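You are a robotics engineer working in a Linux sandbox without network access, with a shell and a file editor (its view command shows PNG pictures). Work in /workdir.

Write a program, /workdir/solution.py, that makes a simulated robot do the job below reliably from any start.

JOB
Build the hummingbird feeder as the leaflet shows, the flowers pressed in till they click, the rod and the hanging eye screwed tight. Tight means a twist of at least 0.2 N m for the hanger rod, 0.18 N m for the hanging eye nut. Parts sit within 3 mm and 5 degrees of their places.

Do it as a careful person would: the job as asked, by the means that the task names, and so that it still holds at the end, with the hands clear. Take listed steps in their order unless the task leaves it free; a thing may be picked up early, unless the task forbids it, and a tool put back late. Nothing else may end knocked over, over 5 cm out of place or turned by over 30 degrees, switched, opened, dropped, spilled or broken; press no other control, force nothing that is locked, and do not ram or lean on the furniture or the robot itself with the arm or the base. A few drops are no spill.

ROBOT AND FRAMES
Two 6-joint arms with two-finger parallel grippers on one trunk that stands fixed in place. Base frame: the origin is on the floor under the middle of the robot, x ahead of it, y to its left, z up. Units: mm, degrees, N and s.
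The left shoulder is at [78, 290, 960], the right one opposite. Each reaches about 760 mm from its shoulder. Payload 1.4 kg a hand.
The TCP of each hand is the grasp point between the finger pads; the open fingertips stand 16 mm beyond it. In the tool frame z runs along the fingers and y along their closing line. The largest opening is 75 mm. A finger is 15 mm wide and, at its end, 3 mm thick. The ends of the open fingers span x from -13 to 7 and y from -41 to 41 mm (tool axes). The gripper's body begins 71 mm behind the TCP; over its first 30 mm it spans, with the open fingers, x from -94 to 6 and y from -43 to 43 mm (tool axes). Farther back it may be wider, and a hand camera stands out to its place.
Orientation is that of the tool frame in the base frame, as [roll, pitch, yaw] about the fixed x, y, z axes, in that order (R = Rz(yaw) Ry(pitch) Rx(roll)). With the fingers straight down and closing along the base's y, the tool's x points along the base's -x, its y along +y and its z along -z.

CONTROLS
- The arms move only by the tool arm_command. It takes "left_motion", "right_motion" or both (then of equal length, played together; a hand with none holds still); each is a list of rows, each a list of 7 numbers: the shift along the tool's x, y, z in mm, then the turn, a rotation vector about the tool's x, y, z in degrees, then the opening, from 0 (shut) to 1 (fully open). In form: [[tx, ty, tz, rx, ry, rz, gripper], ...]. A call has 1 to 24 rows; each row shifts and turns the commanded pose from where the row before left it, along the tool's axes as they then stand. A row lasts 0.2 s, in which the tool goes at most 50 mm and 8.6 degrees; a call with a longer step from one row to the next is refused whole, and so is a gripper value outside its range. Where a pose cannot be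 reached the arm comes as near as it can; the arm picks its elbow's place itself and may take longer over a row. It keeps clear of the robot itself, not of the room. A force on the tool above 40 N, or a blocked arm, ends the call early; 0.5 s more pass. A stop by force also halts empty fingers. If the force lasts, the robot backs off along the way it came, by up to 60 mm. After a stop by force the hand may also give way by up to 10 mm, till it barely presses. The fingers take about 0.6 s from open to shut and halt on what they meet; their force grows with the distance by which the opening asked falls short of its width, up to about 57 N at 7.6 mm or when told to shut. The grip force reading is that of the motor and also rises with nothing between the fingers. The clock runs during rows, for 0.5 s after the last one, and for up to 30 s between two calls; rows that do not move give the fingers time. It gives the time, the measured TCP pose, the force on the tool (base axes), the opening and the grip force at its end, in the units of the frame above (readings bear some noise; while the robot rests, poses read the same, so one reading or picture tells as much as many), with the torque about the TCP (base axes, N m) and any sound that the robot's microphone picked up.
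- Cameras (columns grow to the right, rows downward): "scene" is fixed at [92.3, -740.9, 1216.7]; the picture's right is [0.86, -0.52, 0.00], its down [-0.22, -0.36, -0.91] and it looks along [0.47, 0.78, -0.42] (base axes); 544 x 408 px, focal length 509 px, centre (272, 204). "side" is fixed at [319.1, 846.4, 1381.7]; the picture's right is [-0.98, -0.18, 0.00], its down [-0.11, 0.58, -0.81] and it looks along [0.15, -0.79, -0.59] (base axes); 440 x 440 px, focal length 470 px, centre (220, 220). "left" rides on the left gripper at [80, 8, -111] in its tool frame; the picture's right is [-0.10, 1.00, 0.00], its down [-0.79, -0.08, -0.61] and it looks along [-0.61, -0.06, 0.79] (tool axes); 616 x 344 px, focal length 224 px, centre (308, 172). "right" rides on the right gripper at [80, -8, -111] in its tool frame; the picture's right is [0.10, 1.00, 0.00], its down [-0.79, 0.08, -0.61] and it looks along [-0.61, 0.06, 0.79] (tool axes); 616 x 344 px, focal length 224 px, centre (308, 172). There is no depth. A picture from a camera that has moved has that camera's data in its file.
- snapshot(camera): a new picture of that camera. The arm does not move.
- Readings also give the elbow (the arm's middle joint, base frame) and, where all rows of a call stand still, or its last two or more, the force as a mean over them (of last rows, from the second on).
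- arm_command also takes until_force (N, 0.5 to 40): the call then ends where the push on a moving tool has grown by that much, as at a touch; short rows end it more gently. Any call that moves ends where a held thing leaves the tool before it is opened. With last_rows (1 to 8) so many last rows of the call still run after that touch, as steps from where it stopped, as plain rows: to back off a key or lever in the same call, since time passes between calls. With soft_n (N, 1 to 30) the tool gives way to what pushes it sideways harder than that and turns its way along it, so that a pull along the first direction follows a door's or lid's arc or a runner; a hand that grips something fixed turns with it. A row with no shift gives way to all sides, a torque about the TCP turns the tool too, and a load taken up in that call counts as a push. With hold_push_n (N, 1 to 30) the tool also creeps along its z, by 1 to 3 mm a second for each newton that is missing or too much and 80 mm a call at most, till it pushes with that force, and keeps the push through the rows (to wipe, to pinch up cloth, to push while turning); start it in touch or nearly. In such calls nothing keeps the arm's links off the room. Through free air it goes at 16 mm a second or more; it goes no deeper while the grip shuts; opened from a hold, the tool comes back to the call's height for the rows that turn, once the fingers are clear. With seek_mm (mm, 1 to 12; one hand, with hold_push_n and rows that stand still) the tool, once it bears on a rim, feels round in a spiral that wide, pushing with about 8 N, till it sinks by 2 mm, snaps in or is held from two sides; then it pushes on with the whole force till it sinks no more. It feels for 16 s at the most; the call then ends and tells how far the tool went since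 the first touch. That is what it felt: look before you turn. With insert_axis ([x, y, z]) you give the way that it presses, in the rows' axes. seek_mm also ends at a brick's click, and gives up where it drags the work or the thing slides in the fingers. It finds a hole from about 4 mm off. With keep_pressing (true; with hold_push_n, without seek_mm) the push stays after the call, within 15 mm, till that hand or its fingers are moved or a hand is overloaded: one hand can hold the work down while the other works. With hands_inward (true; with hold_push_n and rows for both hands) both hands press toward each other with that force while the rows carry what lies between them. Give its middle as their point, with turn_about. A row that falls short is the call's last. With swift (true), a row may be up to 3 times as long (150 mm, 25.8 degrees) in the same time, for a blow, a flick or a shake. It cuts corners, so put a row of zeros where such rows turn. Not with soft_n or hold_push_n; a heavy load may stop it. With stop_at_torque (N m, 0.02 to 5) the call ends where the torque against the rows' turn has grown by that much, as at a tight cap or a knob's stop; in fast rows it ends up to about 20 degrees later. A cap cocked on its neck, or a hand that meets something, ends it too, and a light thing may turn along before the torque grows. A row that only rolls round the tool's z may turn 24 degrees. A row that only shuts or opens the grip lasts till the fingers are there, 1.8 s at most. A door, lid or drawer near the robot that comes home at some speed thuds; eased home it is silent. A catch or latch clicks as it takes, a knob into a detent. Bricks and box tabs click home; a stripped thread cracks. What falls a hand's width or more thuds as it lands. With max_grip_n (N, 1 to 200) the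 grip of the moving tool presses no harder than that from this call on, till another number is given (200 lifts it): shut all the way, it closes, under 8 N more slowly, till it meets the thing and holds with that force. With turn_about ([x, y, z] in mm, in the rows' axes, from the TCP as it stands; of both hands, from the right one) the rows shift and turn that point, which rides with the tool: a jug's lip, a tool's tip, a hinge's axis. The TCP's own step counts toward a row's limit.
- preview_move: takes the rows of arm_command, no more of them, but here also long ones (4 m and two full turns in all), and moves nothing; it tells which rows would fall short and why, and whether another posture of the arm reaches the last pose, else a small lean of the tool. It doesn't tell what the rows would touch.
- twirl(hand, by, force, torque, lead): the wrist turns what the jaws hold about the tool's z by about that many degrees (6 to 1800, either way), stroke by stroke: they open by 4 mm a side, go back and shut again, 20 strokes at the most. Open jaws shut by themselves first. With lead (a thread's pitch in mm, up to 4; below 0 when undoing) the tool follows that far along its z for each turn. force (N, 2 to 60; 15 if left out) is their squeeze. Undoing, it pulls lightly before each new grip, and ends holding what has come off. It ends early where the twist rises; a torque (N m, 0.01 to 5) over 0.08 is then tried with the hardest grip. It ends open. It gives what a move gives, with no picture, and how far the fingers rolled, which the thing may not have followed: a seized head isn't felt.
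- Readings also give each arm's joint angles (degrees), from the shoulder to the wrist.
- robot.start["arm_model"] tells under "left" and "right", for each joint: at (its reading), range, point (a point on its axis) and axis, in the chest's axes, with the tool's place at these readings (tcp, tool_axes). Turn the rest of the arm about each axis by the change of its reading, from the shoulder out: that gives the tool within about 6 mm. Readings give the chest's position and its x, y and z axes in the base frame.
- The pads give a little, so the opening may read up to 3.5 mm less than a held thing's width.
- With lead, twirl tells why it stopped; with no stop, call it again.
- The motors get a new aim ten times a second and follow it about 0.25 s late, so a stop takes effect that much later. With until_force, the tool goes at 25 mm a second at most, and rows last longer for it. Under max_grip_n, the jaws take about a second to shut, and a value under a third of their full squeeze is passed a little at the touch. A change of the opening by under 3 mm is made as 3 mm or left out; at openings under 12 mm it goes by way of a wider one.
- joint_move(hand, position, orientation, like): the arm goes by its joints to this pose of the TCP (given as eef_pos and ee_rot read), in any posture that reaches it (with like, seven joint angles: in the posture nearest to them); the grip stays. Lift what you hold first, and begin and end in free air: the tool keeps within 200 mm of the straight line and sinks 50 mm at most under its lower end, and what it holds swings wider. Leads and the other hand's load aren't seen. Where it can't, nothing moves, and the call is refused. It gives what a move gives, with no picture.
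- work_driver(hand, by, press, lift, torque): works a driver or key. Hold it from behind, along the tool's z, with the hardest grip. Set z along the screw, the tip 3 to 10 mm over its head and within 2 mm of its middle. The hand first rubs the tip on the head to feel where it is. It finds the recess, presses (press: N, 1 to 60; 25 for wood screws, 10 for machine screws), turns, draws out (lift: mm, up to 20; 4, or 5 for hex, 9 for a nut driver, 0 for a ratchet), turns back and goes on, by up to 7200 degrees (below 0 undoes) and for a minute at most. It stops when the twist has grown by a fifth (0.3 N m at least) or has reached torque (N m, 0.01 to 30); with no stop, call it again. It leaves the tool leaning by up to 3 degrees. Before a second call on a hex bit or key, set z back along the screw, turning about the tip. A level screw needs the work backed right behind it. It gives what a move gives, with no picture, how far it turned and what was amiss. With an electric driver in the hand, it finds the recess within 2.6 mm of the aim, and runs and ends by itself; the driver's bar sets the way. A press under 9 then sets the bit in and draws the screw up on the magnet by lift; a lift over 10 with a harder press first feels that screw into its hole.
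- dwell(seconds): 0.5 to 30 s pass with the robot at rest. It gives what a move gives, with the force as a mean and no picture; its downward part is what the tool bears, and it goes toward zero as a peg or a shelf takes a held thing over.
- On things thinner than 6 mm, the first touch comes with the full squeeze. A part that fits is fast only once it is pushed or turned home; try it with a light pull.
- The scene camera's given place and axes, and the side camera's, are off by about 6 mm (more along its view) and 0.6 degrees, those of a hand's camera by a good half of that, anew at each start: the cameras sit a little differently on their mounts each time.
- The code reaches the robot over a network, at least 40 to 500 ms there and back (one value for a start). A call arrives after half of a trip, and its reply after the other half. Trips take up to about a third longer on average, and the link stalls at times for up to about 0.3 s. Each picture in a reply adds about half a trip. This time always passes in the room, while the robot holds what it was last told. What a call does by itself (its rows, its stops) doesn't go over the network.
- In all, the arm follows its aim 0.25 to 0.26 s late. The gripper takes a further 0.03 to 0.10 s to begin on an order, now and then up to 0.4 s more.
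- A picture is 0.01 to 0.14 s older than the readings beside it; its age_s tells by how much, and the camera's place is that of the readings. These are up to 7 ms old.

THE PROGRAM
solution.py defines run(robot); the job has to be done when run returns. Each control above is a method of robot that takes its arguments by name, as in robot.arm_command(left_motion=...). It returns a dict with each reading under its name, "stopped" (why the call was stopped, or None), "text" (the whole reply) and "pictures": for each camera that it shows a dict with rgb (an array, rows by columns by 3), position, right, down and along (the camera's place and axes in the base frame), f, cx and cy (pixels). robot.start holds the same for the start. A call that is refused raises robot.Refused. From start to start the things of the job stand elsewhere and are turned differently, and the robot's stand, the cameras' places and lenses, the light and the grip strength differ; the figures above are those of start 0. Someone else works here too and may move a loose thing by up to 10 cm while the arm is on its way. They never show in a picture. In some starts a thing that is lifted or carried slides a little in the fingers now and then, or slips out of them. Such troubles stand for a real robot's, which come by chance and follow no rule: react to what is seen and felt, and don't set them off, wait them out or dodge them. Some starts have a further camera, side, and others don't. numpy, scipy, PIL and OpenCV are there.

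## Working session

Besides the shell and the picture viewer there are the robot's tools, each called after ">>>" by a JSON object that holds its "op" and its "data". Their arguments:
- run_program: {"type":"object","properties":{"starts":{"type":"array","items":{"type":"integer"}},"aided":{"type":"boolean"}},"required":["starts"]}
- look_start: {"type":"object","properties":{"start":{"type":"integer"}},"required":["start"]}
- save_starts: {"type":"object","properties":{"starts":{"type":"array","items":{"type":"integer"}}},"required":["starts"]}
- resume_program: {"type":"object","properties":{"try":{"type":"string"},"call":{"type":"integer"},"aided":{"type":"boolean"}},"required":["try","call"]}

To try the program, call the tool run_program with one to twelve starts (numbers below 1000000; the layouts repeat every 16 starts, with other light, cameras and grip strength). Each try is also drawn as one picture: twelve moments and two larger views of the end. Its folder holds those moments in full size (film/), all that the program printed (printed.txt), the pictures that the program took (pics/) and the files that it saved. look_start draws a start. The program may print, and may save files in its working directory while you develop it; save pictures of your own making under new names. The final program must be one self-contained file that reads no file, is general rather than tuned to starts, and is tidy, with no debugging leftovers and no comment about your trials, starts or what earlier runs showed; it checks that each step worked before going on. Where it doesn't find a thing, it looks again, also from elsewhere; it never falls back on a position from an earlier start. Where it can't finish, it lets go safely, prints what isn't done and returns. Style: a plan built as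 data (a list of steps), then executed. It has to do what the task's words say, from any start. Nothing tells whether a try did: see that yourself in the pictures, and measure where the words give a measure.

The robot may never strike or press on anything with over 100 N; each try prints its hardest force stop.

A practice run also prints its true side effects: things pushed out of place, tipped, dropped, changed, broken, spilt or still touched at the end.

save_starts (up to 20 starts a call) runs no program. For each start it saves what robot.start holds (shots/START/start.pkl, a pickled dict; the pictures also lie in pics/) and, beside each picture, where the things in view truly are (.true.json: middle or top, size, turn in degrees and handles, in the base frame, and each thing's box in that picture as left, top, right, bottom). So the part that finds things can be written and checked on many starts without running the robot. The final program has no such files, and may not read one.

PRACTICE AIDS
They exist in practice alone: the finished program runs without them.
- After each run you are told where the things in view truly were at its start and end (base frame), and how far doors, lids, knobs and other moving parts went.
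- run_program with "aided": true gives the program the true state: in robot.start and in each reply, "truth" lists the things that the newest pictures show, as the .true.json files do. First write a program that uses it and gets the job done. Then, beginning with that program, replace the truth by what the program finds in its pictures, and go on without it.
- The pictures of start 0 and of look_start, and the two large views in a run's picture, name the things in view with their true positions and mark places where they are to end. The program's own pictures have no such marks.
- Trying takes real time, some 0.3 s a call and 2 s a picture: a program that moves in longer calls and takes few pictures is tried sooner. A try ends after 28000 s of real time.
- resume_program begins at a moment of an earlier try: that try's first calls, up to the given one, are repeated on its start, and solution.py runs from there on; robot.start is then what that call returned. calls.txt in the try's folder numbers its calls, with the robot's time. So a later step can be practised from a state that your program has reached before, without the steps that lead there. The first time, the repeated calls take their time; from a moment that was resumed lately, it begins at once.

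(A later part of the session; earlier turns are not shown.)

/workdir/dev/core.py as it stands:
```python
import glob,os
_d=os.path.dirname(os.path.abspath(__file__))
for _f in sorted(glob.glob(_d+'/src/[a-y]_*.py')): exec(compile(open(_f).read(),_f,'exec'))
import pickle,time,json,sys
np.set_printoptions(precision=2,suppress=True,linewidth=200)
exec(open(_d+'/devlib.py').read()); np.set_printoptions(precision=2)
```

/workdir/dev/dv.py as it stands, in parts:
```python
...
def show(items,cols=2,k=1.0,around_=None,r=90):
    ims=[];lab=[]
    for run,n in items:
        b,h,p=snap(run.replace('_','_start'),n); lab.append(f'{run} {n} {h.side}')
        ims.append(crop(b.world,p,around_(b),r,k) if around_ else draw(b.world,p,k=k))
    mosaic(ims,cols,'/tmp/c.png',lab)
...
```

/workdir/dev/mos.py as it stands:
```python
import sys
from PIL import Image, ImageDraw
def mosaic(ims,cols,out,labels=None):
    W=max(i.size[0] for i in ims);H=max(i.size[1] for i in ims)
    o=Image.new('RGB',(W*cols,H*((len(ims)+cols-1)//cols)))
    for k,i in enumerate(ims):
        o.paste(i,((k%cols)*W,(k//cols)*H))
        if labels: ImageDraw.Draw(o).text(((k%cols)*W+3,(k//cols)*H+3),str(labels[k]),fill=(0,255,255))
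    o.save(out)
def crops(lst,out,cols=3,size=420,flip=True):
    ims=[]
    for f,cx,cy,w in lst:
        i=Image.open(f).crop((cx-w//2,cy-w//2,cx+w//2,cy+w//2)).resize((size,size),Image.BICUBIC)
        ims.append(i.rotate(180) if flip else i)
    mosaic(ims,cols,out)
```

```bash
cd /workdir/dev; cat src/j_fitting.py
```

```text
# ---------------------------------------------------------------- fitting parts

# What a part sits on and how high in that one's frame; how far above that it meets its hole or pin, with which
# height of its own; from how high it comes; how well it must be aimed; how far the fingers may lean; the turns it
# may have; and where it comes to rest before it is pressed or screwed on.
Seat = namedtuple('Seat', 'on height mouth aim clear tolerance lean turns rest', defaults=[AZIMUTHS, 0.0])
SEATS = {'cover': Seat('basin', 29.0, 34.0, 5.0, 55, 1.0, 40), 'ring': Seat('cover', 9.0, 18.8, 0.0, 45, 1.2, 40, AZIMUTHS[::6]),
         'flower': Seat('cover', 1.0, 8.0, 0.0, 30, 0.9, 22, rest=1.3), 'rod': Seat('basin', 56.8, 11.2, 0.0, 33, 0.9, 22, rest=8.8),
         'roof': Seat('rod', 58.3, 57.7, 22.5, 99, 1.2, 32), 'cup': Seat('rod', 101.9, 36.6, 0.0, 58, 0.9, 25),
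         'nut': Seat('rod', 129.6, 8.9, 0.0, 30, 0.9, 22, rest=6.5)}
THREADED = ('rod', 'nut')
PECKS = 1.8 * np.r_[np.zeros((2, 3)), around([0, 180, 90, 270])]
ON_ITS_SIDE = frame((0, 16, 18.6), rot((97.5, 0, 0)))
PRESSES = (22, 30, 38)
AWKWARD = 6.0
EASY_REACH = 455.0


class Mount:
    """A part on its way onto its seat. Heights count from where it is to end."""

    def __init__(self, part, port=None):
        self.part, self.port, self.seat, self.turn = part, port, SEATS[part.kind], 0.0
        self.offset = self.seat.height * UP + (0 if port is None else PORT_RADIUS * around(90.0 * port))
        self.keyed = len(self.seat.turns) < len(AZIMUTHS)

    def pose(self, height=0.0):
        return self.part.world.parts[self.seat.on].pose @ frame(self.offset + height * UP) @ spin(self.turn)

    def goal(self):
        return Goal(self.pose() @ spin(-self.turn), self.seat.turns, self.seat.clear, 60 * (self.part.kind in THREADED), True, self.seat.lean)

    def tool(self, height):
        return self.pose(height) @ inv(self.part.local)

    @property
    def point(self):
        return put(self.part.pose, self.seat.aim * UP)

    @property
    def mouth(self):
        return put(self.pose(self.seat.mouth), self.seat.aim * UP)

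    @property
    def height(self):
        return put(inv(self.pose()), self.point)[2] - self.seat.aim

    @property
    def aside(self):
        return norm(put(inv(self.pose()), self.point)[:2])

    @property
    def tilt(self):
        return angle(self.part.pose[:3, 2], self.pose()[:3, 2])

    @property
    def askew(self):
        return heading(self.part.pose[:3, 0] @ self.pose()[:3, :3])

    def touch(self):
        """Takes in that the part bears on something, so that it cannot be above its rim."""
        world, above = self.part.world, self.height - self.seat.mouth
        if 0 < above < 4:
            own, below = (lever(self.point - body.place) @ body.jacobian() for body in (self.part, world.parts[self.seat.on]))
            world.learn((own - below)[2:3] / 0.4, np.array([-0.3 - above]) / 0.4)

    def entered(self):
        return self.height < self.seat.mouth - min(3.0, 0.6 * (self.seat.mouth - self.seat.rest))

    def seated(self):
        square = abs(self.askew) < 4 and self.height < 2.5 if self.keyed else self.height < self.seat.rest + 4
        return square and self.aside < 3 and self.tilt < 4


class Handler(Looker):
    """Takes parts and sets them down."""

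    def __init__(self, robot):
        super().__init__(robot)
        self.homes, self.site = {}, None

    def choose(self, part, pose, goal, extra=np.zeros((0, 3))):
        """The best grasp of either hand that takes the part from the pose to the goal."""
        others = np.r_[self.left.obstacles(skip=[part], arms=False), extra]
        found = [best_grasp(hand, part, pose, goal, others) for hand in self.hands]
        return min((grasp for grasp in found if grasp), key=lambda grasp: grasp.cost, default=None)

    def stretch(self, point):
        """How far the nearer arm has to reach out for the point."""
        return min(norm((point - hand.chain.points[0])[:2]) for hand in self.hands)

    def wide_parts(self, *kinds):
        """Points on parts of the feeder as they will sit where it is finished."""
        heights = {'basin': 0, 'ring': 38, 'rod': 57, 'roof': 114}
        site = self.basin.place if self.site is None else self.site
        return np.concatenate([SHAPES[kind].cloud + site + heights[kind] * UP for kind in kinds])

    def inland(self, spot):
        """The spot, drawn in from the board's long edges toward the middle of where the wide parts first stood."""
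        middle = np.mean([self.homes.get(part, part.place)[0] for part in self.world.things() if part.shape.radius > 50])
        return np.r_[np.clip(spot[0], middle - 80, middle + 80), spot[1:]]

    def rests(self, part, pose):
        """The ways to set down a part that has the pose: where it is, or where a wide part first stood.

        It may be left as it is or be set upright; a flower that stands on its head can only be laid on its side.
        """
        others = np.r_[self.left.obstacles(skip=[part], arms=False), self.wide_parts('basin', 'ring')]
        others = others[others[:, 2] < self.world.board + 70, :2]
        own = np.append(put(pose, part.shape.middle)[:2], put(pose, part.shape.cloud)[:, 2].min())
        spots = [own]
        for other, home in self.homes.items():
            spare = min(other.shape.radius - part.shape.radius - 10, 0.55 * other.shape.radius)
            ways = around([heading(hand.chain.points[0] - home) for hand in self.hands] + [0, 90, 270])
            spots += map(self.inland, [home, *home + spare * ways] if spare > 15 else [home] if spare > -18 else [])
        for spot in spots:
            free = norm(others - spot[:2]).min() - 3
            if free > part.shape.radius and not on_its_head(pose):
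                yield Goal(frame(spot), AZIMUTHS, 30, rights=40 * (part.kind == 'nut' and not upright(pose)))
            for there in frame(spot) @ spin(AZIMUTHS[::3]) if free > part.shape.size and not upright(pose) else ():
                yield Goal(there @ frame(-own) @ pose, [0.0], 30, lean=np.inf)
                if on_its_head(pose):
                    yield Goal(there @ ON_ITS_SIDE, AZIMUTHS, 30, lean=np.inf)

    def relay(self, part, goal, limit=np.inf):
        """Moves the part to a spot from which it goes to the goal at a cost under the limit. Returns whether there was one.

        With no limit and no such spot, it is at least brought nearer.
        """
        options, nearer, shoulder = [], [], min((hand.chain.points[0] for hand in self.hands), key=lambda point: norm(point - goal.pose[:3, 3]))
        rests = sorted(self.rests(part, part.pose), key=lambda rest: norm(rest.pose[:3, 3] - shoulder) + 1000 * (not upright(rest.pose)))
        for rest in rests:
            first = self.choose(part, part.pose, rest)
            second = first and self.choose(part, rest.pose, goal)
            if second and second.cost < limit:
                options.append((second.cost + first.cost / 2, first, rest))
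                if len(options) == 6 or second.cost + first.cost < AWKWARD:
                    break
            elif first and limit == np.inf and norm(rest.pose[:3, 3] - shoulder) < norm(part.place - shoulder) - 40:
                nearer.append((first.cost + norm(rest.pose[:3, 3] - shoulder) / 10, first, rest))
        cost, first, rest = min(options or nearer, key=lambda option: option[0], default=(None, None, None))
        if first:
            self.trace('relay', part.kind, first.hand.side, first.cost, cost - first.cost / 2, rest.pose[:3, 3], upright(rest.pose))
            self.take(part, first)
            self.set_down(first.hand, rest)
        return first is not None

    def fetch(self, part, mounts):
        """Takes the part with the grasp that best suits one of the mounts. Returns the hand and that mount."""
        if part.carried:
            return part.parent, mounts[0]
        for last in (False, False, False, True):
            self.locate(part)
            options = [(grasp, mount) for mount in mounts for grasp in [self.choose(part, part.pose, mount.goal())] if grasp]
            grasp, mount = min(options, key=lambda option: option[0].cost, default=(None, mounts[0]))
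            self.trace('fetch', part.kind, part.place, grasp and (grasp.hand.side, round(grasp.cost, 1), round(angle(grasp.tool[:3, 2], -UP))))
            if last or grasp and grasp.cost < AWKWARD or not self.relay(part, mount.goal(), grasp.cost - 2.5 if grasp else np.inf):
                break
        if grasp is None:
            raise Trouble('no hand gets the %s to its seat' % part.kind)
        self.take(part, grasp)
        return grasp.hand, mount

    def take(self, part, grasp):
        hand, planned = grasp.hand, part.pose
        hand.grip = grasp.opening / OPEN
        self.make_room(hand, planned @ grasp.tool)
        outside = hand.outside(planned @ grasp.tool, 50)
        self.move(hand, outside)
        for back in (50, 18):
            picture = hand.picture()
            if not self.study(picture, [part]) and (back > 20 or self.world.outline(picture, part, 8)[1] > 0.6):
                part.sure = False
                raise Trouble('the %s is not where it was' % part.kind)
            if back > 20:
                way = gap(planned @ grasp.tool, outside)
                hand.line(moved(part.pose @ grasp.tool, way * 18 / max(18, norm(way[:3]))), speed=70)
        self.close_in(hand, part.pose @ grasp.tool)
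        if part.parent is None and part.pose[2, 2] > 0.999 and part.shape.radius > 50:
            self.homes.setdefault(part, part.place)
        self.grasp(hand, part)
        self.lift(hand)
        self.look(hand, part)
        self.trace('took', part.kind, hand.width, gap(inv(grasp.tool), part.local))

    def lift(self, hand, height=30):
        """Lifts the held part straight up; off the build, far enough to clear it."""
        part = hand.held
        if part is not self.basin and norm((part.place - self.basin.place)[:2]) < 60:
            height = max(5, SEATS[part.kind].clear - Mount(part).height)
        hand.line(raised(hand.pose, height))

    def close_in(self, hand, pose, tolerance=1.8):
        for speed in (70, 40, 40, 40, 40):
            if norm(gap(hand.pose, pose)[:3]) > tolerance:
                hand.line(pose, speed=speed)

    def pinch(self, hand, hold):
        hand.set_fingers(0, hold.force)
        return abs(hand.width - hold.width + 1) < 4

    def grasp(self, hand, part):
        """Shuts the fingers on a round part, which centres it between them."""
        hold, opening = hold_for(part, part.pose), hand.width
        if not self.pinch(hand, hold):
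            self.trace('missed', hand.width)
            hand.set_fingers(opening)
            part.sure = False
            raise Trouble('the fingers missed the %s' % part.kind)
        hand.held, hand.held_width, hand.taken_at, hand.sounds, part.level = part, hand.width, part.pose, '', False
        part.hand_to(hand)
        self.world.forget(hand.misjudged, *MISJUDGED.get(part.kind, (0.5, 0.0)))
        part.loosen([0.7, 3, 0.7, 4, 1.5, 0.5])
        local, rows = part.local, np.zeros((2, len(self.world.state)))
        rows[0, part.at] = lever(local[:3, 2] * hold.height)[1] / 0.4
        rows[1, part.at[3:]] = np.cross(local[:3, 2], (0, 1, 0)) / 1.5
        self.world.learn(rows, -np.array([put(local, hold.height * UP)[1] / 0.4, np.degrees(local[1, 2]) / 1.5]))

    def let_go(self, hand, parent):
        """Eases off, opens the fingers and draws them away."""
        part, hand.held = hand.held, None
        part.hand_to(parent)
        part.loosen([1.5, 1.5, 2, 1.5, 1.5, 1.5])
        hand.queue([hand.slack] * 2)
        hand.set_fingers(hand.width + 14)
        hand.withdraw()

    def set_down(self, hand, goal):
        part, turn = hand.held, best_turn(hand, goal)
        if turn is None:
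            raise Trouble('the %s cannot be set down there' % part.kind)
        pose = goal.pose @ spin(turn)
        self.move(hand, raised(pose, 28) @ inv(righted(hand, goal)))
        self.look(hand, part, self.built()[0])
        part.put_at(righted(hand, goal))
        hand.line(raised(pose, 8) @ inv(part.local), speed=50)
        hand.dip(part.place, part.place[2] - pose[2, 3] + 3)
        self.let_go(hand, None)

    def put_away(self, hand):
        """Sets down what the hand holds at a free spot, or else where it was taken."""
        self.lift(hand, 10)
        rests = self.rests(hand.held, hand.taken_at) if hand.held is not self.basin else ()
        self.set_down(hand, next((rest for rest in rests if best_turn(hand, rest) is not None), Goal(hand.taken_at, AZIMUTHS, 30)))

    def clear_space(self):
        """Picks the site for finishing the feeder, and moves those parts away that no hand could take once it grows there."""
        small = [part for part in self.world.things() if part.parent is None and part.shape.radius < 30]
        costs = {part: self.choose(part, part.pose, Goal(part.pose, [0.0], 30)) for part in small}
        hemmed_in = any(costs[part] is None and norm(part.place - self.basin.place) < 150 for part in small)
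        home = self.inland(self.homes.get(self.parts['cover'], self.basin.place))
        if hemmed_in or self.stretch(self.basin.place) > max(EASY_REACH, self.stretch(home) + 25):
            self.site = home
        for part, now in costs.items():
            wide = self.wide_parts('basin', 'ring', *(('rod', 'roof') if part.kind in ('cup', 'nut') else ()))
            if now and norm(wide - part.place).min() < 130:
                later = self.choose(part, part.pose, Goal(part.pose, [0.0], 30), wide)
                self.trace('space', part.kind, now.cost, later and later.cost, quiet=True)
                if later is None or later.cost > now.cost + 5:
                    self.locate(part)
                    self.relay(part, Goal(frame(wide.mean(0) + 60 * UP), AZIMUTHS, 30))

    def carry_build(self):
        """Carries the build by its stud to the site where it is to be finished."""
        if self.site is not None and norm(self.basin.place - self.site) > 40:
            goal = Goal(frame(self.site), AZIMUTHS, 30)
            grasp = self.choose(self.basin, self.basin.pose, goal)
            if grasp is None:
                raise Trouble('no hand can carry the basin')
            self.trace('carry', grasp.hand.side, grasp.cost, angle(grasp.tool[:3, 2], -UP), self.site)
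            self.take(self.basin, grasp)
            self.set_down(grasp.hand, goal)
            self.locate_build()
        self.site = None


class Fitter(Handler):
    """Puts parts on their seats."""

    def __init__(self, robot):
        super().__init__(robot)
        self.free_ports = [0, 1, 2, 3]

    def aim(self, hand, mount, offset):
        """Brings the held part to where the shoulder alone can dip it into its hole, or onto its pin."""
        seat, far = mount.seat, True
        for last in [False] * 5 + [True]:
            if far:
                hand.line(frame(hand.above(mount.point, 9) + offset) @ mount.tool(seat.mouth), speed=50)
            seen = self.measure(hand, mount.part)
            miss, above = norm(hand.miss(mount.point, mount.mouth + offset)), mount.height - seat.mouth
            self.trace('aim', above, hand.miss(mount.point, mount.mouth + offset), 'tilt', mount.tilt, ''.join(part.kind[:2] for part in seen))
            far = miss > 6 or not 2.0 < above < 15 or mount.tilt > 5
            if last or not far and miss < seat.tolerance:
                return
            if not far:
                hand.trim(mount.point, mount.mouth + offset)

    def enter(self, hand, mount):
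        """Dips the part, and nudges it if it bears on a rim. Returns whether it may be in."""
        hand.dip(mount.point, mount.height - mount.seat.mouth + 5.5)
        self.measure(hand, mount.part)
        self.trace('dipped', mount.height - mount.seat.mouth, 'aside', mount.aside, 'tilt', mount.tilt, true=mount.part.kind)
        if mount.aside < 5 and not mount.entered():
            hand.press(mount.point, 6)
            self.measure(hand, mount.part)
            self.trace('nudged', mount.height - mount.seat.mouth, 'aside', mount.aside, 'tilt', mount.tilt, true=mount.part.kind)
            mount.touch()
        return mount.aside < 5 and (mount.entered() or mount.part.kind in THREADED)

    def insert(self, hand, mount, finish):
        """Brings the held part over its seat and tries to start it in, until finish tells that it is home."""
        seat, turn = mount.seat, best_turn(hand, mount.goal())
        if turn is None:
            raise Trouble('the %s sits badly in the fingers' % mount.part.kind)
        mount.turn = turn
        self.move(hand, mount.tool(seat.clear))
        self.watch(hand, mount.mouth, *mount.pose() @ spin([0, -50, -100] if mount.part.kind in THREADED else [0]) @ inv(mount.part.local))
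        self.measure(hand, mount.part)
        if norm(gap(hand.pose, mount.tool(seat.clear))[:2]) > 12:
            self.move(hand, mount.tool(seat.clear))
        for offset in PECKS:
            self.aim(hand, mount, offset)
            if self.enter(hand, mount) and finish(hand, mount):
                return
            hand.line(raised(hand.pose, max(seat.mouth + 7 - mount.height, 3)), speed=50, free=False)
        raise Trouble('the %s does not go in' % mount.part.kind)

    def lower(self, hand, mount):
        """Lowers the part as far as it goes. Returns whether it is then well in."""
        before = np.inf
        while mount.seat.rest + 1.5 < mount.height < before - 2.5:
            before = mount.height
            hand.line(mount.tool(max(before - 16, mount.seat.rest - 3)), speed=40, free=False)
            self.trace('lower', mount.height, mount.aside)
        return mount.height < mount.seat.mouth - 8

    def click(self, hand, mount):
        """Presses the held flower harder and harder. Returns whether it has clicked, or at least stays in its port."""
        for force in PRESSES:
            hand.press(mount.point, force)
            self.trace('press', force, hand.most_push(), hand.sounds, mount.height, mount.aside)
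            if 'snap' in hand.sounds:
                break
            self.measure(hand, mount.part)
            if not mount.entered():
                return False
        return True

    def poke(self, hand, mount, axes):
        """Presses a flower that stands loose in its port with the shut fingertips, until it clicks."""
        top = mount.part.shape.height * UP
        hand.set_fingers(0, 20)
        self.move(hand, frame(put(mount.part.pose, top) + 30 * UP, axes) @ frame(-TIP * UP))
        self.measure(hand, mount.part)
        self.close_in(hand, frame(put(mount.part.pose, top) + hand.above(put(hand.pose, TIP * UP), 7), axes) @ frame(-TIP * UP))
        hand.dip(put(hand.pose, TIP * UP), 9)
        for force in PRESSES:
            if 'snap' not in hand.sounds:
                hand.press(put(hand.pose, TIP * UP), force)
                self.trace('poke', force, hand.sounds, put(inv(mount.part.pose) @ hand.pose, TIP * UP), true='flower')
        hand.line(raised(hand.pose, 35), free=False)

    def on_seat(self, mount, eyes):
        """Looks at a part that has been let go. Returns whether it is seen on its seat."""
        part, pictures = mount.part, [eye.picture() for eye in eyes]
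        for picture in pictures:
            self.study(picture, self.built())

        def trial(local):
            part.put_at(local, [1.2, 1.2, 3, 2, 2, 3])
            return max([self.world.track(picture, part, 1.0) for picture in pictures])
        resting = inv(self.basin.pose) @ mount.pose(mount.seat.rest)
        part.sure = bool(self.world.best_of(part, [partial(trial, local) for local in (resting, part.local)], 0.4, 0.7))
        self.trace('released', part.sure, mount.height, mount.aside, mount.tilt, mount.askew, mount.seated(), true=part.kind)
        if not part.sure:
            part.put_at(resting, [1.2, 1.2, 3, 2, 2, 3])
        return part.sure and mount.seated()

    def release(self, hand, mount):
        """Lets go of the part. Returns whether it is seen on its seat, from here or on a closer look."""
        self.let_go(hand, self.basin)
        if not mount.keyed:
            mount.turn += mount.askew
        return self.on_seat(mount, self.hands) or any(self.on_seat(mount, [eye]) for eye in self.viewers(mount.pose()[:3, 3]))

    def fasten(self, mount):
        """From now on the part counts as mounted, square on its seat."""
        part, sideways = mount.part, [0, 1, 3, 4]
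        misses = gap(part.local, inv(self.basin.pose) @ mount.pose())
        self.world.learn(np.eye(len(self.world.state))[part.at[sideways]] / 0.4, misses[sideways] / 0.4)
        part.fitted = part.sure = True

    def fit(self, name):
        """Sets a part on its seat."""
        hand, mount = self.fetch(self.parts[name], [Mount(self.parts[name])])
        self.insert(hand, mount, self.lower)
        if not self.release(hand, mount):
            raise Trouble('the %s is not on its seat' % name)
        self.fasten(mount)

    def click_in(self, count):
        """Presses flowers into the ports until so many have clicked. Those near the arms go first and leave room for the others."""
        while len(self.free_ports) > len(FLOWERS) - count:
            flower = min((self.parts[name] for name in FLOWERS if not self.parts[name].fitted),
                         key=lambda part: (part.parent is None, not part.known, self.stretch(part.place)))
            hand, mount = self.fetch(flower, [Mount(flower, port) for port in self.free_ports])
            self.insert(hand, mount, self.click)
            axes = hand.pose[:3, :3]
            try:
                if self.release(hand, mount) and 'snap' not in hand.sounds:
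                    self.poke(hand, mount, axes)
                if 'snap' not in hand.sounds:
                    raise Trouble('the flower does not click')
            finally:
                if 'snap' in hand.sounds:
                    self.free_ports.remove(mount.port)
                    self.fasten(mount)
```

```bash
cd /workdir/dev; cat src/k_screwing.py src/l_plan.py; cat e7.py; cat mk.sh; ls; ls src
```

```text
# ---------------------------------------------------------------- screwing

PITCH = 1.2
TIGHT = 0.35
SWEEP = np.arange(-180, 180, 7.5)
KNOBS = {'rod': Hold(78, 23.4, 60, 4, 57), 'nut': Hold(8, 26, 1.5, 6, 57)}

# A hand holds a part with this tool pose, in the frame of the screw's axis, and turns it from start to end.
Stroke = namedtuple('Stroke', 'hand tool start end place')


def sweep(hand, axis, tool, points, width):
    """For each turn in SWEEP, how far the hand can take the tool pose clockwise about the axis from there."""
    poses = axis @ spin(SWEEP) @ tool
    q, room = hand.reach(poses)
    free = (room > 5) & (hand.clearance(poses, points, width)[0] > 2)
    linked = free & np.roll(free, 1) & (np.abs(q - np.roll(q, 1, 0)).max(1) < 16)
    return 7.5 * np.array([next(k for k in range(len(SWEEP)) if k == 30 or not linked[i - k]) for i in range(len(SWEEP))])


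def swing(hand, axis, tool, start, end, pace, push=0.0):
    """Takes the tool about the axis from one turn to another, pace degrees a row at most; if asked, pushing down meanwhile."""
    turns = start + np.r_[0, eased(int(1.5 * abs(end - start) / pace) + 2)[:, 0]] * (end - start)
    if not hand.follow(hand.reach(axis @ spin(turns) @ tool)[0], free=not push, push=push):
        raise Trouble('the %s arm was stopped in its stroke' % hand.side)


def bear_down(hand, *pushes):
    hand.queue([hand.slack + hand.lead_for(hand.q, push) for push in pushes])


class Builder(Fitter):
    """Screws the threaded parts on. Pushing down on them keeps the basin from turning along."""

    def axis(self, part):
        """An upright frame on the screw's axis, at the foot of the part."""
        height = KNOBS[part.kind].height
        return frame(put(part.pose, height * UP) - height * UP)

    def start_thread(self, hand, mount):
        """Gives the held part its first turn. Returns whether it then withstands a light pull."""
        part = mount.part
        axis = frame(mount.pose(mount.height)[:3, 3])
        tool = inv(axis) @ hand.pose
        span = sweep(hand, axis, tool, hand.obstacles(), hand.width)[len(SWEEP) // 2]
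        bear_down(hand, 2, 4)
        swing(hand, axis, tool, 0, -span, 14, push=4.0)
        hand.send([hand.slack] * 2)
        self.measure(hand, part)
        pose, before = hand.pose, mount.height
        hand.line(raised(pose, 15), speed=40, free=False)
        self.basin.loosen([2, 2, 4, 1, 1, 4])
        self.measure(hand, part)
        holds = mount.height < min(before + 4.5, mount.seat.mouth + 2)
        self.trace('pull', span, 'before', before, 'after', mount.height, 'rose', hand.pose[2, 3] - pose[2, 3], holds, true=part.kind)
        if holds:
            hand.line(raised(pose, -1), speed=40, free=False)
            self.basin.loosen([2, 2, 4, 1, 1, 4])
        self.basin.level = False
        return holds

    def screw_on(self, name):
        """Starts a threaded part on its thread."""
        hand, mount = self.fetch(self.parts[name], [Mount(self.parts[name])])
        self.insert(hand, mount, self.start_thread)
        if not self.release(hand, mount) and not (mount.part.sure and mount.tilt < 10):
            raise Trouble('the %s does not stay on its thread' % name)
        self.fasten(mount)

    def best_stroke(self, part):
        """The longest stroke that either hand can make, steep ones preferred."""
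        hold, axis, others, options = KNOBS[part.kind], self.axis(part), self.left.obstacles(skip=[part], arms=False), []
        pitches = np.arange(0, 61, 7.5)
        for hand in self.hands:
            for pitch, tool in zip(pitches, grips(hold, pitches)[0]):
                spans = sweep(hand, axis, tool, others, hold.width + 16)
                start = SWEEP[spans.argmax()]
                options.append((spans.max() - 1.5 * abs(pitch - 5), Stroke(hand, tool, start, start - spans.max(), part.place)))
        stroke = max(options, key=lambda option: option[0])[1]
        self.trace('stroke', stroke.hand.side, angle(stroke.tool[:3, 2], -UP), stroke.start, stroke.end)
        if stroke.start - stroke.end < 30:
            raise Trouble('no hand can turn the %s' % part.kind)
        return stroke

    def get_ready(self, part, stroke):
        """Keeps to the stroke while the build stays where it was planned; else takes a hand to the start of a new one."""
        if stroke and norm((part.place - stroke.place)[:2]) < 10:
            return stroke
        if stroke:
            stroke.hand.withdraw()
        stroke = self.best_stroke(part)
        hand, poses = stroke.hand, self.axis(part) @ spin(np.linspace(stroke.start, stroke.end, 6)) @ stroke.tool
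        hand.grip = (KNOBS[part.kind].width + 16) / OPEN
        self.make_room(hand, poses[0])
        self.move(hand, hand.outside(poses[0]))
        self.watch(hand, part.place, *poses)
        self.measure(hand, part)
        return stroke

    def regrip(self, stroke, part):
        """Grips the part at the start of the stroke. Returns its axis."""
        axis = self.axis(part)
        self.close_in(stroke.hand, axis @ spin(stroke.start) @ stroke.tool, 2.5)
        if not self.pinch(stroke.hand, KNOBS[part.kind]):
            self.trace('missed', stroke.hand.width)
            raise Trouble('the fingers missed the %s' % part.kind)
        return axis

    def swing_back(self, stroke, mount, axis, end, push):
        """Lets go at the end of a stroke, returns to its start and looks. Returns how far the build has turned along."""
        hand, part, ring = stroke.hand, mount.part, self.built()[0]
        bear_down(hand, 0.6 * push, 0.3 * push, -0.5, -0.5)
        hand.set_fingers(hand.width + 17)
        swing(hand, axis, stroke.tool, end, stroke.start, 24)
        pictures = [eye.picture() for eye in (hand, self.other(hand))]
        along = self.world.turn_to_fit(max(pictures, key=lambda picture: self.world.outline(picture, ring, 8)[1]), ring)
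        self.basin.put_at(self.basin.local @ spin(along))
        self.basin.loosen([1.5, 1.5, 0, 0, 0, 2])
        sunk = np.clip(mount.height, 0, (stroke.start - end) / 360 * PITCH)
        part.put_at(raised(part.local, -sunk) @ spin(end - stroke.start - along))
        part.loosen([0, 0, 0.6, 0, 0, 8 * bool(part.shape.symmetry)])
        seen = [self.study(picture, [*self.built(), part]) for picture in pictures]
        self.trace('seen', [''.join(mark.kind[:2] for mark in marks) for marks in seen], quiet=True)
        if not any(seen):
            self.measure(hand, part)
        return abs(along)

    def run_down(self, stroke, mount):
        """Makes one quick stroke. Returns whether the part is near its seat, or turns the whole build along."""
        hand, axis = stroke.hand, self.regrip(stroke, mount.part)
        bear_down(hand, 4, 8)
        swing(hand, axis, stroke.tool, stroke.start, stroke.end, 18, 8.0)
        twist = hand.twist
        along = self.swing_back(stroke, mount, axis, stroke.end, 8.0)
        self.trace('stroked', mount.height, 'along', along, 'twist', twist, self.basin.place, true=mount.part.kind)
        return mount.height < 1.2 or along > 15

    def wrench(self, stroke, mount):
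        """Makes one stroke leg by leg, pushing the harder the more twist is felt. Returns the twist reached."""
        hand, axis, push, felt = stroke.hand, self.regrip(stroke, mount.part), 14.0, [0.0]
        ends = np.linspace(stroke.start, stroke.end, max(4, int((stroke.start - stroke.end) / 30)) + 1)
        for start, end in zip(ends, ends[1:]):
            push = min(push + 5 * (felt[-1] > 0.18), hand.most_push(), 32)
            bear_down(hand, *([5, 10, push] if len(felt) == 1 else [push]))
            swing(hand, axis, stroke.tool, start, end, 12, push)
            felt.append(hand.twist)
            self.trace('leg', push, felt[-1], hand.reading[hand.side + '_contact_force'], hand.most_push())
            if np.mean(felt[-2:]) > TIGHT:
                break
        along = self.swing_back(stroke, mount, axis, end, push)
        self.trace('wrenched', mount.height, 'along', along, self.basin.place, true=mount.part.kind)
        return np.mean(felt[-2:])

    def tighten(self, name):
        """Turns a started part stroke by stroke until it sits on its seat and takes a firm twist."""
        mount, stroke, near, turned, twists = Mount(self.parts[name]), None, False, 0, [0.0, 0.0]
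        while turned < 14 * 360:
            stroke = self.get_ready(mount.part, stroke)
            turned += stroke.start - stroke.end
            if not near:
                near = self.run_down(stroke, mount)
                continue
            twists.append(self.wrench(stroke, mount))
            if mount.height < 3 and (twists[-1] > TIGHT or min(twists[-3:]) > 0.7 * TIGHT):
                stroke.hand.withdraw()
                return
        raise Trouble('the %s does not get tight' % name)

    def recover(self):
        """Sets down what the hands hold and takes them clear, as far as that works."""
        for hand in self.hands:
            with suppress(Trouble, self.robot.Refused):
                if hand.held:
                    self.put_away(hand)
                hand.queue([hand.slack])
                hand.set_fingers(hand.width + 14)
                hand.withdraw()
        for hand in self.hands:
            with suppress(Trouble, self.robot.Refused):
                self.stand_aside(hand)


# ---------------------------------------------------------------- the plan

# A step that is not needed only makes the later ones easier.
Step = namedtuple('Step', 'text action arguments needed', defaults=[(), True])
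PLAN = [Step('look over the table', Builder.survey, needed=False),
        Step('find the basin', Builder.locate_build),
        Step('put the cover on the basin', Builder.fit, ['cover']),
        Step('make room around the feeder', Builder.clear_space, needed=False),
        Step('put the perch ring on the cover', Builder.fit, ['ring']),
        Step('bring the feeder within easy reach', Builder.carry_build, needed=False),
        *[Step('press in flower %d' % number, Builder.click_in, [number]) for number in (1, 2, 3, 4)],
        Step('start the hanger rod on its thread', Builder.screw_on, ['rod']),
        Step('screw the hanger rod tight', Builder.tighten, ['rod']),
        Step('slide the rain roof onto the rod', Builder.fit, ['roof']),
        Step('slide the ant moat onto the rod', Builder.fit, ['cup']),
        Step('start the hanging eye on its thread', Builder.screw_on, ['nut']),
        Step('screw the hanging eye tight', Builder.tighten, ['nut'])]
TRIES = 6


def carry_out(builder, step):
    """Tries a step, and again after whatever went wrong. Returns whether it worked."""
    for attempt in range(TRIES):
        try:
            if attempt and builder.basin.known:
                builder.locate_build()
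            step.action(builder, *step.arguments)
            return True
        except (Trouble, builder.robot.Refused) as trouble:
            print('Could not %s: %s.' % (step.text, trouble))
            builder.recover()
    return False


def run(robot):
    builder = Builder(robot)
    for index, step in enumerate(PLAN):
        if not carry_out(builder, step) and step.needed:
            print('Not done: %s.' % '; '.join(step.text for step in PLAN[index:] if step.needed))
            return
    builder.recover()
    print('The feeder is built.')
LIMIT=8400
def _print(*a): R0.say('TROUBLE',*a); os.path.exists('trouble.pkl') or open('trouble.pkl','wb').write(dumps(R0.b))
def run(robot):
    global R0
    R0,b=fresh(robot); globals()['print']=_print
    try:
        for i,step in enumerate(PLAN):
            if 'flower' in step.text and START in SKIP: continue
            ok=carry_out(b,step); R0.mark(f'{i}'); R0.say('STEP',step.text,ok)
            if not ok and step.needed and 'flower' not in step.text: return
        b.recover(); R0.say('DONE')
    except (Exception,Timeout): R0.say(traceback.format_exc())
SKIP=()
#!/bin/bash
cd /workdir/dev; cat src/[a-y]_*.py devlib.py $1 > ../solution.py; python3 -c "import ast;ast.parse(open('/workdir/solution.py').read())"
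an1.py
an3.py
an4.py
cache
cal0.py
cal1.py
cal2.py
cal3.py
cal3r.py
cal4.py
cal5.py
core.py
devlib.py
dv.py
e1.py
e2.py
e3.py
e4.py
e5.py
e6.py
e7.py
e8.py
ed.py
fake.py
fing.py
fk.sh
fs.py
id.pkl
id1.py
id2.py
id3.py
jd.py
kin0.py
layouts.pkl
lg
m1.py
mk.sh
mos.py
nutdata.py
nuts.py
rp.py
show2.py
src
src_v2
src_v3
src_v3b
src_v3c
src_v4
t1.py
t2.py
t3.py
t4.py
t_a.py
v0.py
x1.py
x2.py
x3.py
x4.py
xlib.py
a_geometry.py
b_shapes.py
c_pictures.py
d_world.py
e_arm.py
f_finding.py
g_hand.py
h_grasps.py
i_looking.py
j_fitting.py
k_screwing.py
l_plan.py
```

```bash
cd /workdir/dev; cat devlib.py; cat dv.py; cat x1.py; cat lg; cat /tmp/t.py /tmp/f.py
```

```text
import pickle, time, os
np.set_printoptions(precision=1,suppress=True,linewidth=200)
NAME={'basin':'nectar basin','cover':'feeder cover','ring':'perch ring','roof':'feeder rain roof','cup':'ant moat cup','rod':'hanger rod','nut':'hanging eye nut','flower':'flower port'}
import sys,io,traceback
START=int(os.getcwd().split('start')[-1].split('_')[0]) if 'start' in os.getcwd() else 0
T0=time.time(); LIMIT=7200
class _P(pickle.Pickler):
    def persistent_id(s,o):
        if isinstance(o,Rec): return 'robot'
        if isinstance(o,type) and o.__name__ in globals() and globals()[o.__name__] is o and o.__module__==Rec.__module__: return o.__name__
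class _U(pickle.Unpickler):
    def persistent_load(s,i): return s.robot if i=='robot' else globals()[i]
def dumps(o):
    f=io.BytesIO(); _P(f).dump(o); return f.getvalue()
def loads(b,robot=None):
    u=_U(io.BytesIO(b)); u.robot=robot; o=u.load()
    for h in getattr(o,'hands',()):
        if not hasattr(h,'misjudged'): h.misjudged=o.world.unknowns([0.0])[0]
        if h.trail.ndim>1: h.trail=h.trail[:,0]
    return o
class Rec:
    def __init__(s,robot,n=0): s.robot=robot; s.start=robot.start; s.Refused=robot.Refused; s.n=n; s.b=None; s.t=robot.start.get('time',0); s.truth=None; s.f=open('log.pkl','wb'); s.txt=open('log.txt','w'); s.w(('start',0,None,{k:v for k,v in robot.start.items()},None))
    def w(s,x): pickle.dump(x,s.f); s.f.flush()
    def say(s,*a): s.txt.write(' '.join(map(str,(f'[{s.n} {s.t:.0f}]',*a)))+'\n'); s.txt.flush()
    def __getattr__(s,k):
        def call(**kw):
            if time.time()-T0>LIMIT: raise Timeout()
            pre=dumps(s.b) if k=='snapshot' and s.b and kw['camera']!='scene' else None
            r=getattr(s.robot,k)(**kw); s.n+=1; s.t=r.get('time',s.t); s.truth=r.get('truth',s.truth); s.w((k,s.n,kw,r,pre))
            if r.get('stopped'): s.say('STOPPED',r['stopped'])
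            for l in r['text'].split('\n'):
                if 'sound' in l or 'heard' in l: s.say('SOUND',l)
            return r
        return call
    def mark(s,name): open(f'ck_{name}.pkl','wb').write(pickle.dumps((s.n,dumps(s.b)))); s.say('CHECKPOINT',name,'real',round(time.time()-T0),'cpu',round(time.process_time()))
    def true(s,*kinds,fresh=True):
        if fresh: s.snapshot(camera='scene')
        b=[np.array(t['centre']) for t in s.truth if t['name']==NAME['basin']]; o=[]
        for t in s.truth:
            for k in kinds:
                if t['name']==NAME[k]:
                    d=np.array(t['centre'])-(b[0]*[1,1,0]+[0,0,744] if b and k!='basin' else 0)
                    if k!='flower' or norm(d[:2])<70: o.append(f"{k} {d.astype(int).tolist()} yaw {t['yaw']:.0f} tilt {t['tilt']}")
        return ' | '.join(o)
def resume(robot,path):
    n,b=pickle.load(open(path,'rb')); R=Rec(robot,n); R.b=loads(b,R); return R,R.b
def fresh(robot):
    R=Rec(robot); R.b=Builder(R); return R,R.b
def fmt(x): return np.round(x,1).tolist() if isinstance(x,np.ndarray) else round(float(x),2) if isinstance(x,(float,np.floating)) else x
def _tr(s,*a,quiet=False,true=None):
    R=s.robot
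    if true and R.truth: a+=('TRUE',R.true(true,'basin',*(['ring'] if true in THREADED else [])))
    R.say('      .' if quiet else '   ',*map(fmt,a))
Looker.trace=Hand.trace=_tr
def rel(b,p):
    d=inv(b.basin.pose)@p.pose; return np.round(np.r_[d[:3,3],angle(d[:3,2],UP),heading(p.pose[:3,0])],1).tolist()
class Timeout(BaseException): pass
def attempt(R,b,name,f,*a,tries=3):
    for k in range(tries):
        try:
            r=f(*a); R.mark(name); return r
        except Trouble as e:
            R.say('TROUBLE',name,e); os.path.exists('trouble.pkl') or open('trouble.pkl','wb').write(dumps(b))
            try: b.recover()
            except Trouble as e: R.say('TROUBLE in recover',e)
    raise Trouble('gave up '+name)
from core import *
from mos import *
NAME={'basin':'nectar basin','cover':'feeder cover','ring':'perch ring','roof':'feeder rain roof','cup':'ant moat cup','rod':'hanger rod','nut':'hanging eye nut','flower':'flower port'}
def truth(s):
    th={}
    for f in glob.glob(f'/workdir/shots/{s%16}/pics/*.true.json'):
        for t in json.load(open(f))['things']: th[(t['name'],tuple(t['centre']))]=t
    return list(th.values())
def errors(w,th):
    G=np.eye(4)
    for it in range(3):
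        o={}; X=[]
        for n,p in w.parts.items():
            if not p.known: o[n]=None; continue
            c0=put(p.pose,p.shape.middle); c=put(G,c0); ts=[t for t in th if t['name']==NAME[p.kind]]
            if not ts: continue
            t=min(ts,key=lambda t:norm(c-t['centre'])); o[n]=np.r_[c-t['centre'],angle(p.pose[:3,2],UP)-t['tilt']]
            if p.kind in('basin','ring','cover','rod','roof') and norm(o[n][:2])<50: X.append((c0,t['centre']))
        if len(X)<2: break
        a,b=np.array(X).transpose(1,0,2); u,v=a-a.mean(0),b-b.mean(0); y=np.degrees(np.arctan2(np.cross(u,v)[:,2].sum(),(u*v)[:,:2].sum()))
        G=frame(b.mean(0))@spin(y)@frame(-a.mean(0))
    w.G=G
    return o
def draw(w,pic,bodies=None,k=2,box=None):
    im=cv2.resize((255*(pic.rgb/255)**.75).astype(np.uint8),None,fx=k,fy=k,interpolation=cv2.INTER_CUBIC)
    for b in bodies or w.things():
        o,_=w.outline(pic,b,3)
        for p in pic.pixel(put(inv(pic.camera.pose)@b.pose,o.points)): cv2.circle(im,tuple(((p+.5)*k).astype(int).tolist()),1 if k>2 else 0,(0,255,255),-1)
    im=Image.fromarray(im)
    return im.crop([int(v*k) for v in box]) if box is not None else im
def world_for(st):
    w=World(); A={h:Arm(w,st,h) for h in ('left','right')}
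    for n in PARTS: w.parts[n]=Body(w,None,np.eye(4),[0]*6,n.split()[0])
    return w,A
def entries(run):
    f=open(f'/workdir/runs/{run}/log.pkl','rb')
    while True:
        try: yield pickle.load(f)
        except EOFError: return
class Replay:
    Refused=RuntimeError
    def __init__(s,run): s.it=entries(run); s.start=next(s.it)[3]
    def __getattr__(s,k):
        def call(**kw):
            e=next(s.it); assert e[0]==k,(e[0],k); return e[3]
        return call
def snaps(run):
    for e in entries(run):
        if e[0]=='snapshot' and e[4] is not None:
            b=loads(e[4]); h=getattr(b,e[2]['camera']); yield e[1],b,h,Picture(h.camera,e[3]['pictures'][h.side])
def snap(run,n):
    for e in entries(run):
        if e[0]=='snapshot' and e[4] is not None and e[1]>=n:
            b=loads(e[4]); h=getattr(b,e[2]['camera']); return b,h,Picture(h.camera,e[3]['pictures'][h.side])
def crop(w,pic,point,r,k,bodies=None):
    u=pic.pixel(put(inv(pic.camera.pose),point)); return draw(w,pic,bodies,k=k,box=(*(u-r),*(u+r)))
def show(items,cols=2,k=1.0,around_=None,r=90):
    ims=[];lab=[]
    for run,n in items:
        b,h,p=snap(run.replace('_','_start'),n); lab.append(f'{run} {n} {h.side}')
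        ims.append(crop(b.world,p,around_(b),r,k) if around_ else draw(b.world,p,k=k))
    mosaic(ims,cols,'/tmp/c.png',lab)
def held(b):
    p=(b.left.held or b.right.held); return put(p.pose,p.shape.middle)
def zoom(items,point=held,mm=45,px=380,cols=4,after=False):
    ims=[];lab=[]
    for run,n in items:
        b,h,p=snap(run.replace('_','_start'),n); P=point(b); r=mm*p.f/put(inv(p.camera.pose),P)[2]
        if after: b.study(p,b.built()+[x.held for x in b.hands if x.held])
        lab.append(f'{run} {n} {h.side}'); ims.append(crop(b.world,p,P,r,px/2/r).resize((px,px)))
    mosaic(ims,cols,'/tmp/c.png',lab)
Looker.trace=Hand.trace=lambda *a,**k:None
def replay(run,n0,n1,at=None,quiet=True):
    """re-runs the filter from snapshot n0 with the present code"""
    b=None; Q=[]
    for e in entries(run.replace('_','_start')):
        if e[1]<n0: continue
        if e[1]>n1: break
        if b is None:
            if e[0]!='snapshot' or e[4] is None: continue
            b=loads(e[4]); part=b.left.held or b.right.held
        if e[0]=='arm_command':
            for a in b.hands: a.read(e[3])
        elif e[2]['camera']!='scene':
            h=getattr(b,e[2]['camera']); p=Picture(h.camera,e[3]['pictures'][h.side]); b.study(p,b.built()); Q.append((h is part.parent,b.world.track(p,part,1.5)))
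        else:
            m=min([Mount(part,k) for k in range(4)] if part.kind=='flower' else [Mount(part)],key=lambda m:m.aside); T=e[3]['truth']; B=[t for t in T if t['name']==NAME['basin']][0]['centre']
            t=min([t for t in T if t['name']==NAME[part.kind]],key=lambda t:norm(np.subtract(t['centre'],B)-(put(part.pose,part.shape.middle)-put(b.basin.pose,b.basin.shape.middle))))
            d=put(part.pose,part.shape.middle)-put(b.basin.pose,b.basin.shape.middle)-np.subtract(t['centre'],B)
            print(f"  {run} {e[1]} h {m.height-m.seat.mouth:.1f} aside {m.aside:.1f} tilt {m.tilt:.0f}/{t['tilt']} truez {t['centre'][2]-744:.0f} err",d.round(1))
    Q=np.array(Q); print(run,'own',Q[Q[:,0]>0,1].mean().round(2),'other',Q[Q[:,0]==0,1].mean().round(2))
def old(run):
    f=open(f'/workdir/runs/{run}/log.pkl','rb'); o={}
    while True:
        try: e=pickle.load(f)
        except EOFError: return o
        o[e[1]]=e
        if e[1]>95: return o
def run(robot):
    E=old('016_start5'); R=Rec(robot,84)
    def rod():
        R.snapshot(camera='left')
        return [(t['centre'],t['tilt']) for t in R.truth if t['name']==NAME['rod']]
    R.say(rod())
    for n in (85,86,87,88):
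        kw=dict(E[n][2]); rows=kw.pop('left_motion')
        for part in ([rows] if n<88 else [rows[:3],rows[3:6],rows[6:]]):
            if part:
                r=R.arm_command(left_motion=part,**kw); R.say(n,len(part),r['left_eef_pos'],r['left_ee_rot'],r['left_contact_force'],r['left_grip_width'],rod())
#!/bin/bash
# lg run_start from to [width] ; Q=1 shows quiet lines
awk -v a=$2 -v b=$3 '{n=substr($1,2)+0} n>=a && n<=b' /workdir/runs/${1%_*}_start${1#*_}/log.txt | if [ -z "$Q" ]; then grep -v "^\[[0-9 ]*\]       \."; else cat; fi | sed 's/np.float64//g; s/  */ /g; s/ tilt 0\.0\b//g; s/, /,/g; s/^\[\([0-9]*\) [0-9]*\]/\1/; s/ real [0-9]* cpu [0-9]*//' | cut -c1-${4:-170}
import sys,re
for s in sys.argv[2:]:
    o=[]
    for l in open(f'/workdir/runs/{sys.argv[1]}_start{s}/log.txt'):
        w=l.split(']',1)[-1].split()
        if not w: continue
        if w[0]=='stroke': o.append(f'\n   <{w[1][0]}{float(w[2]):.0f}° {float(w[3])-float(w[4]):.0f}>')
        elif w[0]=='stroked': o.append(f'{float(w[1]):.1f}/{float(w[3]):.0f}')
        elif w[0]=='leg': o.append(f'{float(w[2]):.2f}'[1:] if float(w[2])>=0 else w[2])
        elif w[0]=='wrenched': o.append(f'[h{float(w[1]):.1f} a{float(w[3]):.0f}]')
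        elif w[0]=='pull': o.append(f'pull:{"ok" if "True" in w else "NO"}')
        elif w[0]=='STEP' and 'tight' in l: o.append('DONE\n ')
        elif w[0]=='TROUBLE' and ('tight' in l or 'thread' in l): o.append('!!'+l.split(':')[-1].strip())
    print(s,' '.join(o))
import re,sys
for s in sys.argv[1:]:
    L=open(f'/workdir/runs/{s}/log.txt').read().split('\n'); on=False; print('==',s)
    for l in L:
        if 'STEP bring' in l: on=True
        if 'press in flower 4' in l and 'STEP' in l: on=False
        if not on or '   .' in l or 'regain' in l or 'CHECK' in l or 'SOUND' in l or 'confirm' in l: continue
        l=re.sub(r'\s+',' ',l); l=re.sub(r'^\[(\d+) \d+\]',r'\1',l)
        if 'TRUE' in l:
            a,b=l.split('TRUE'); fl=[x for x in b.split('|') if 'flower' in x and ', 42]' not in x]; l=a+' '.join(x.strip()[7:] for x in fl)+' B'+b.split('|')[0][7:]
        print(l[:150].replace(', ',','))
```

```bash
cd /workdir/dev; ./lg 018_35 520 600 200
```

```text
526 confirm cup 0.75 [439.7,81.2,747.4] 0.21
526 fetch cup [439.7,81.2,746.7] ('left',(0.1),8)
534 regain cup 0.37 0.0 [0.0,0.0,0.0,0.0,0.0,0.0]
534 took cup 52.4 [0.2,0.1,-1.2,-0.0,0.2,-0.2]
538 regain cup 0.0 0.0 [0.0,0.0,0.0,0.0,0.0,0.0]
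541 regain cup 0.0 0.0 [0.0,0.0,0.0,0.0,0.0,0.0]
541 aim 10.23 [0.6,0.4,-0.0] tilt 6.52 rorirorocu
544 regain cup 0.0 0.0 [0.0,0.0,0.0,0.0,0.0,0.0]
544 aim 10.18 [0.9,1.5,-0.0] tilt 5.63 rorirorocu
547 regain cup 0.0 0.0 [0.0,0.0,0.0,0.0,0.0,0.0]
547 aim 8.84 [-1.4,1.6,0.0] tilt 6.11 rorirorocu
550 regain cup 0.0 0.0 [0.0,0.0,0.0,0.0,0.0,0.0]
550 aim 8.95 [-1.2,-0.7,0.1] tilt 6.4 rorirorocu
553 regain cup 0.0 0.0 [0.0,0.0,0.0,0.0,0.0,0.0]
553 aim 7.36 [0.5,0.6,-0.0] tilt 5.77 rorirorocu
556 regain cup 0.0 0.0 [0.0,0.0,0.0,0.0,0.0,0.0]
556 aim 9.34 [-1.5,2.0,0.0] tilt 7.69 rorirorocu
559 regain cup 0.0 0.0 [0.0,0.0,0.0,0.0,0.0,0.0]
560 dipped 2.49 aside 3.85 tilt 5.78 TRUE basin [424,330,778] yaw 128 tilt 0 | cup [3,6,203] yaw 142 tilt 36
563 regain cup 0.0 0.0 [0.0,0.0,0.0,0.0,0.0,0.0]
564 nudged 2.72 aside 4.4 tilt 5.73 TRUE basin [425,330,778] yaw 128 tilt 0 | cup [3,6,203] yaw 141 tilt 36
565 TROUBLE Could not slide the ant moat onto the rod: the left arm does not reach.
568 TROUBLE Could not slide the ant moat onto the rod: the feeder is nowhere to be seen.
571 regain cup 0.0 0.0 [0.0,0.0,0.0,0.0,0.0,0.0]
578 move left [250.0,420.0,990.0] 0.0 spare -2.38 0
582 refind 0.0 [0.0,0.0,0.0,0.0,0.0,0.0]
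582 TROUBLE Could not slide the ant moat onto the rod: the feeder is nowhere to be seen.
588 refind 0.0 [0.0,0.0,0.0,0.0,0.0,0.0]
588 TROUBLE Could not slide the ant moat onto the rod: the feeder is nowhere to be seen.
594 refind 0.0 [0.0,0.0,0.0,0.0,0.0,0.0]
594 TROUBLE Could not slide the ant moat onto the rod: the feeder is nowhere to be seen.
600 refind 0.0 [0.0,0.0,0.0,0.0,0.0,0.0]
600 TROUBLE Could not slide the ant moat onto the rod: the feeder is nowhere to be seen.
```

```bash
cd /workdir/dev; rm -f /tmp/c.png; python3 - <<'E'
from dv import *
show([('018_35',534),('018_35',540),('018_35',541),('018_35',558),('018_35',559),('018_35',582)],2,1.3)
E
```

```text
(no output)
```

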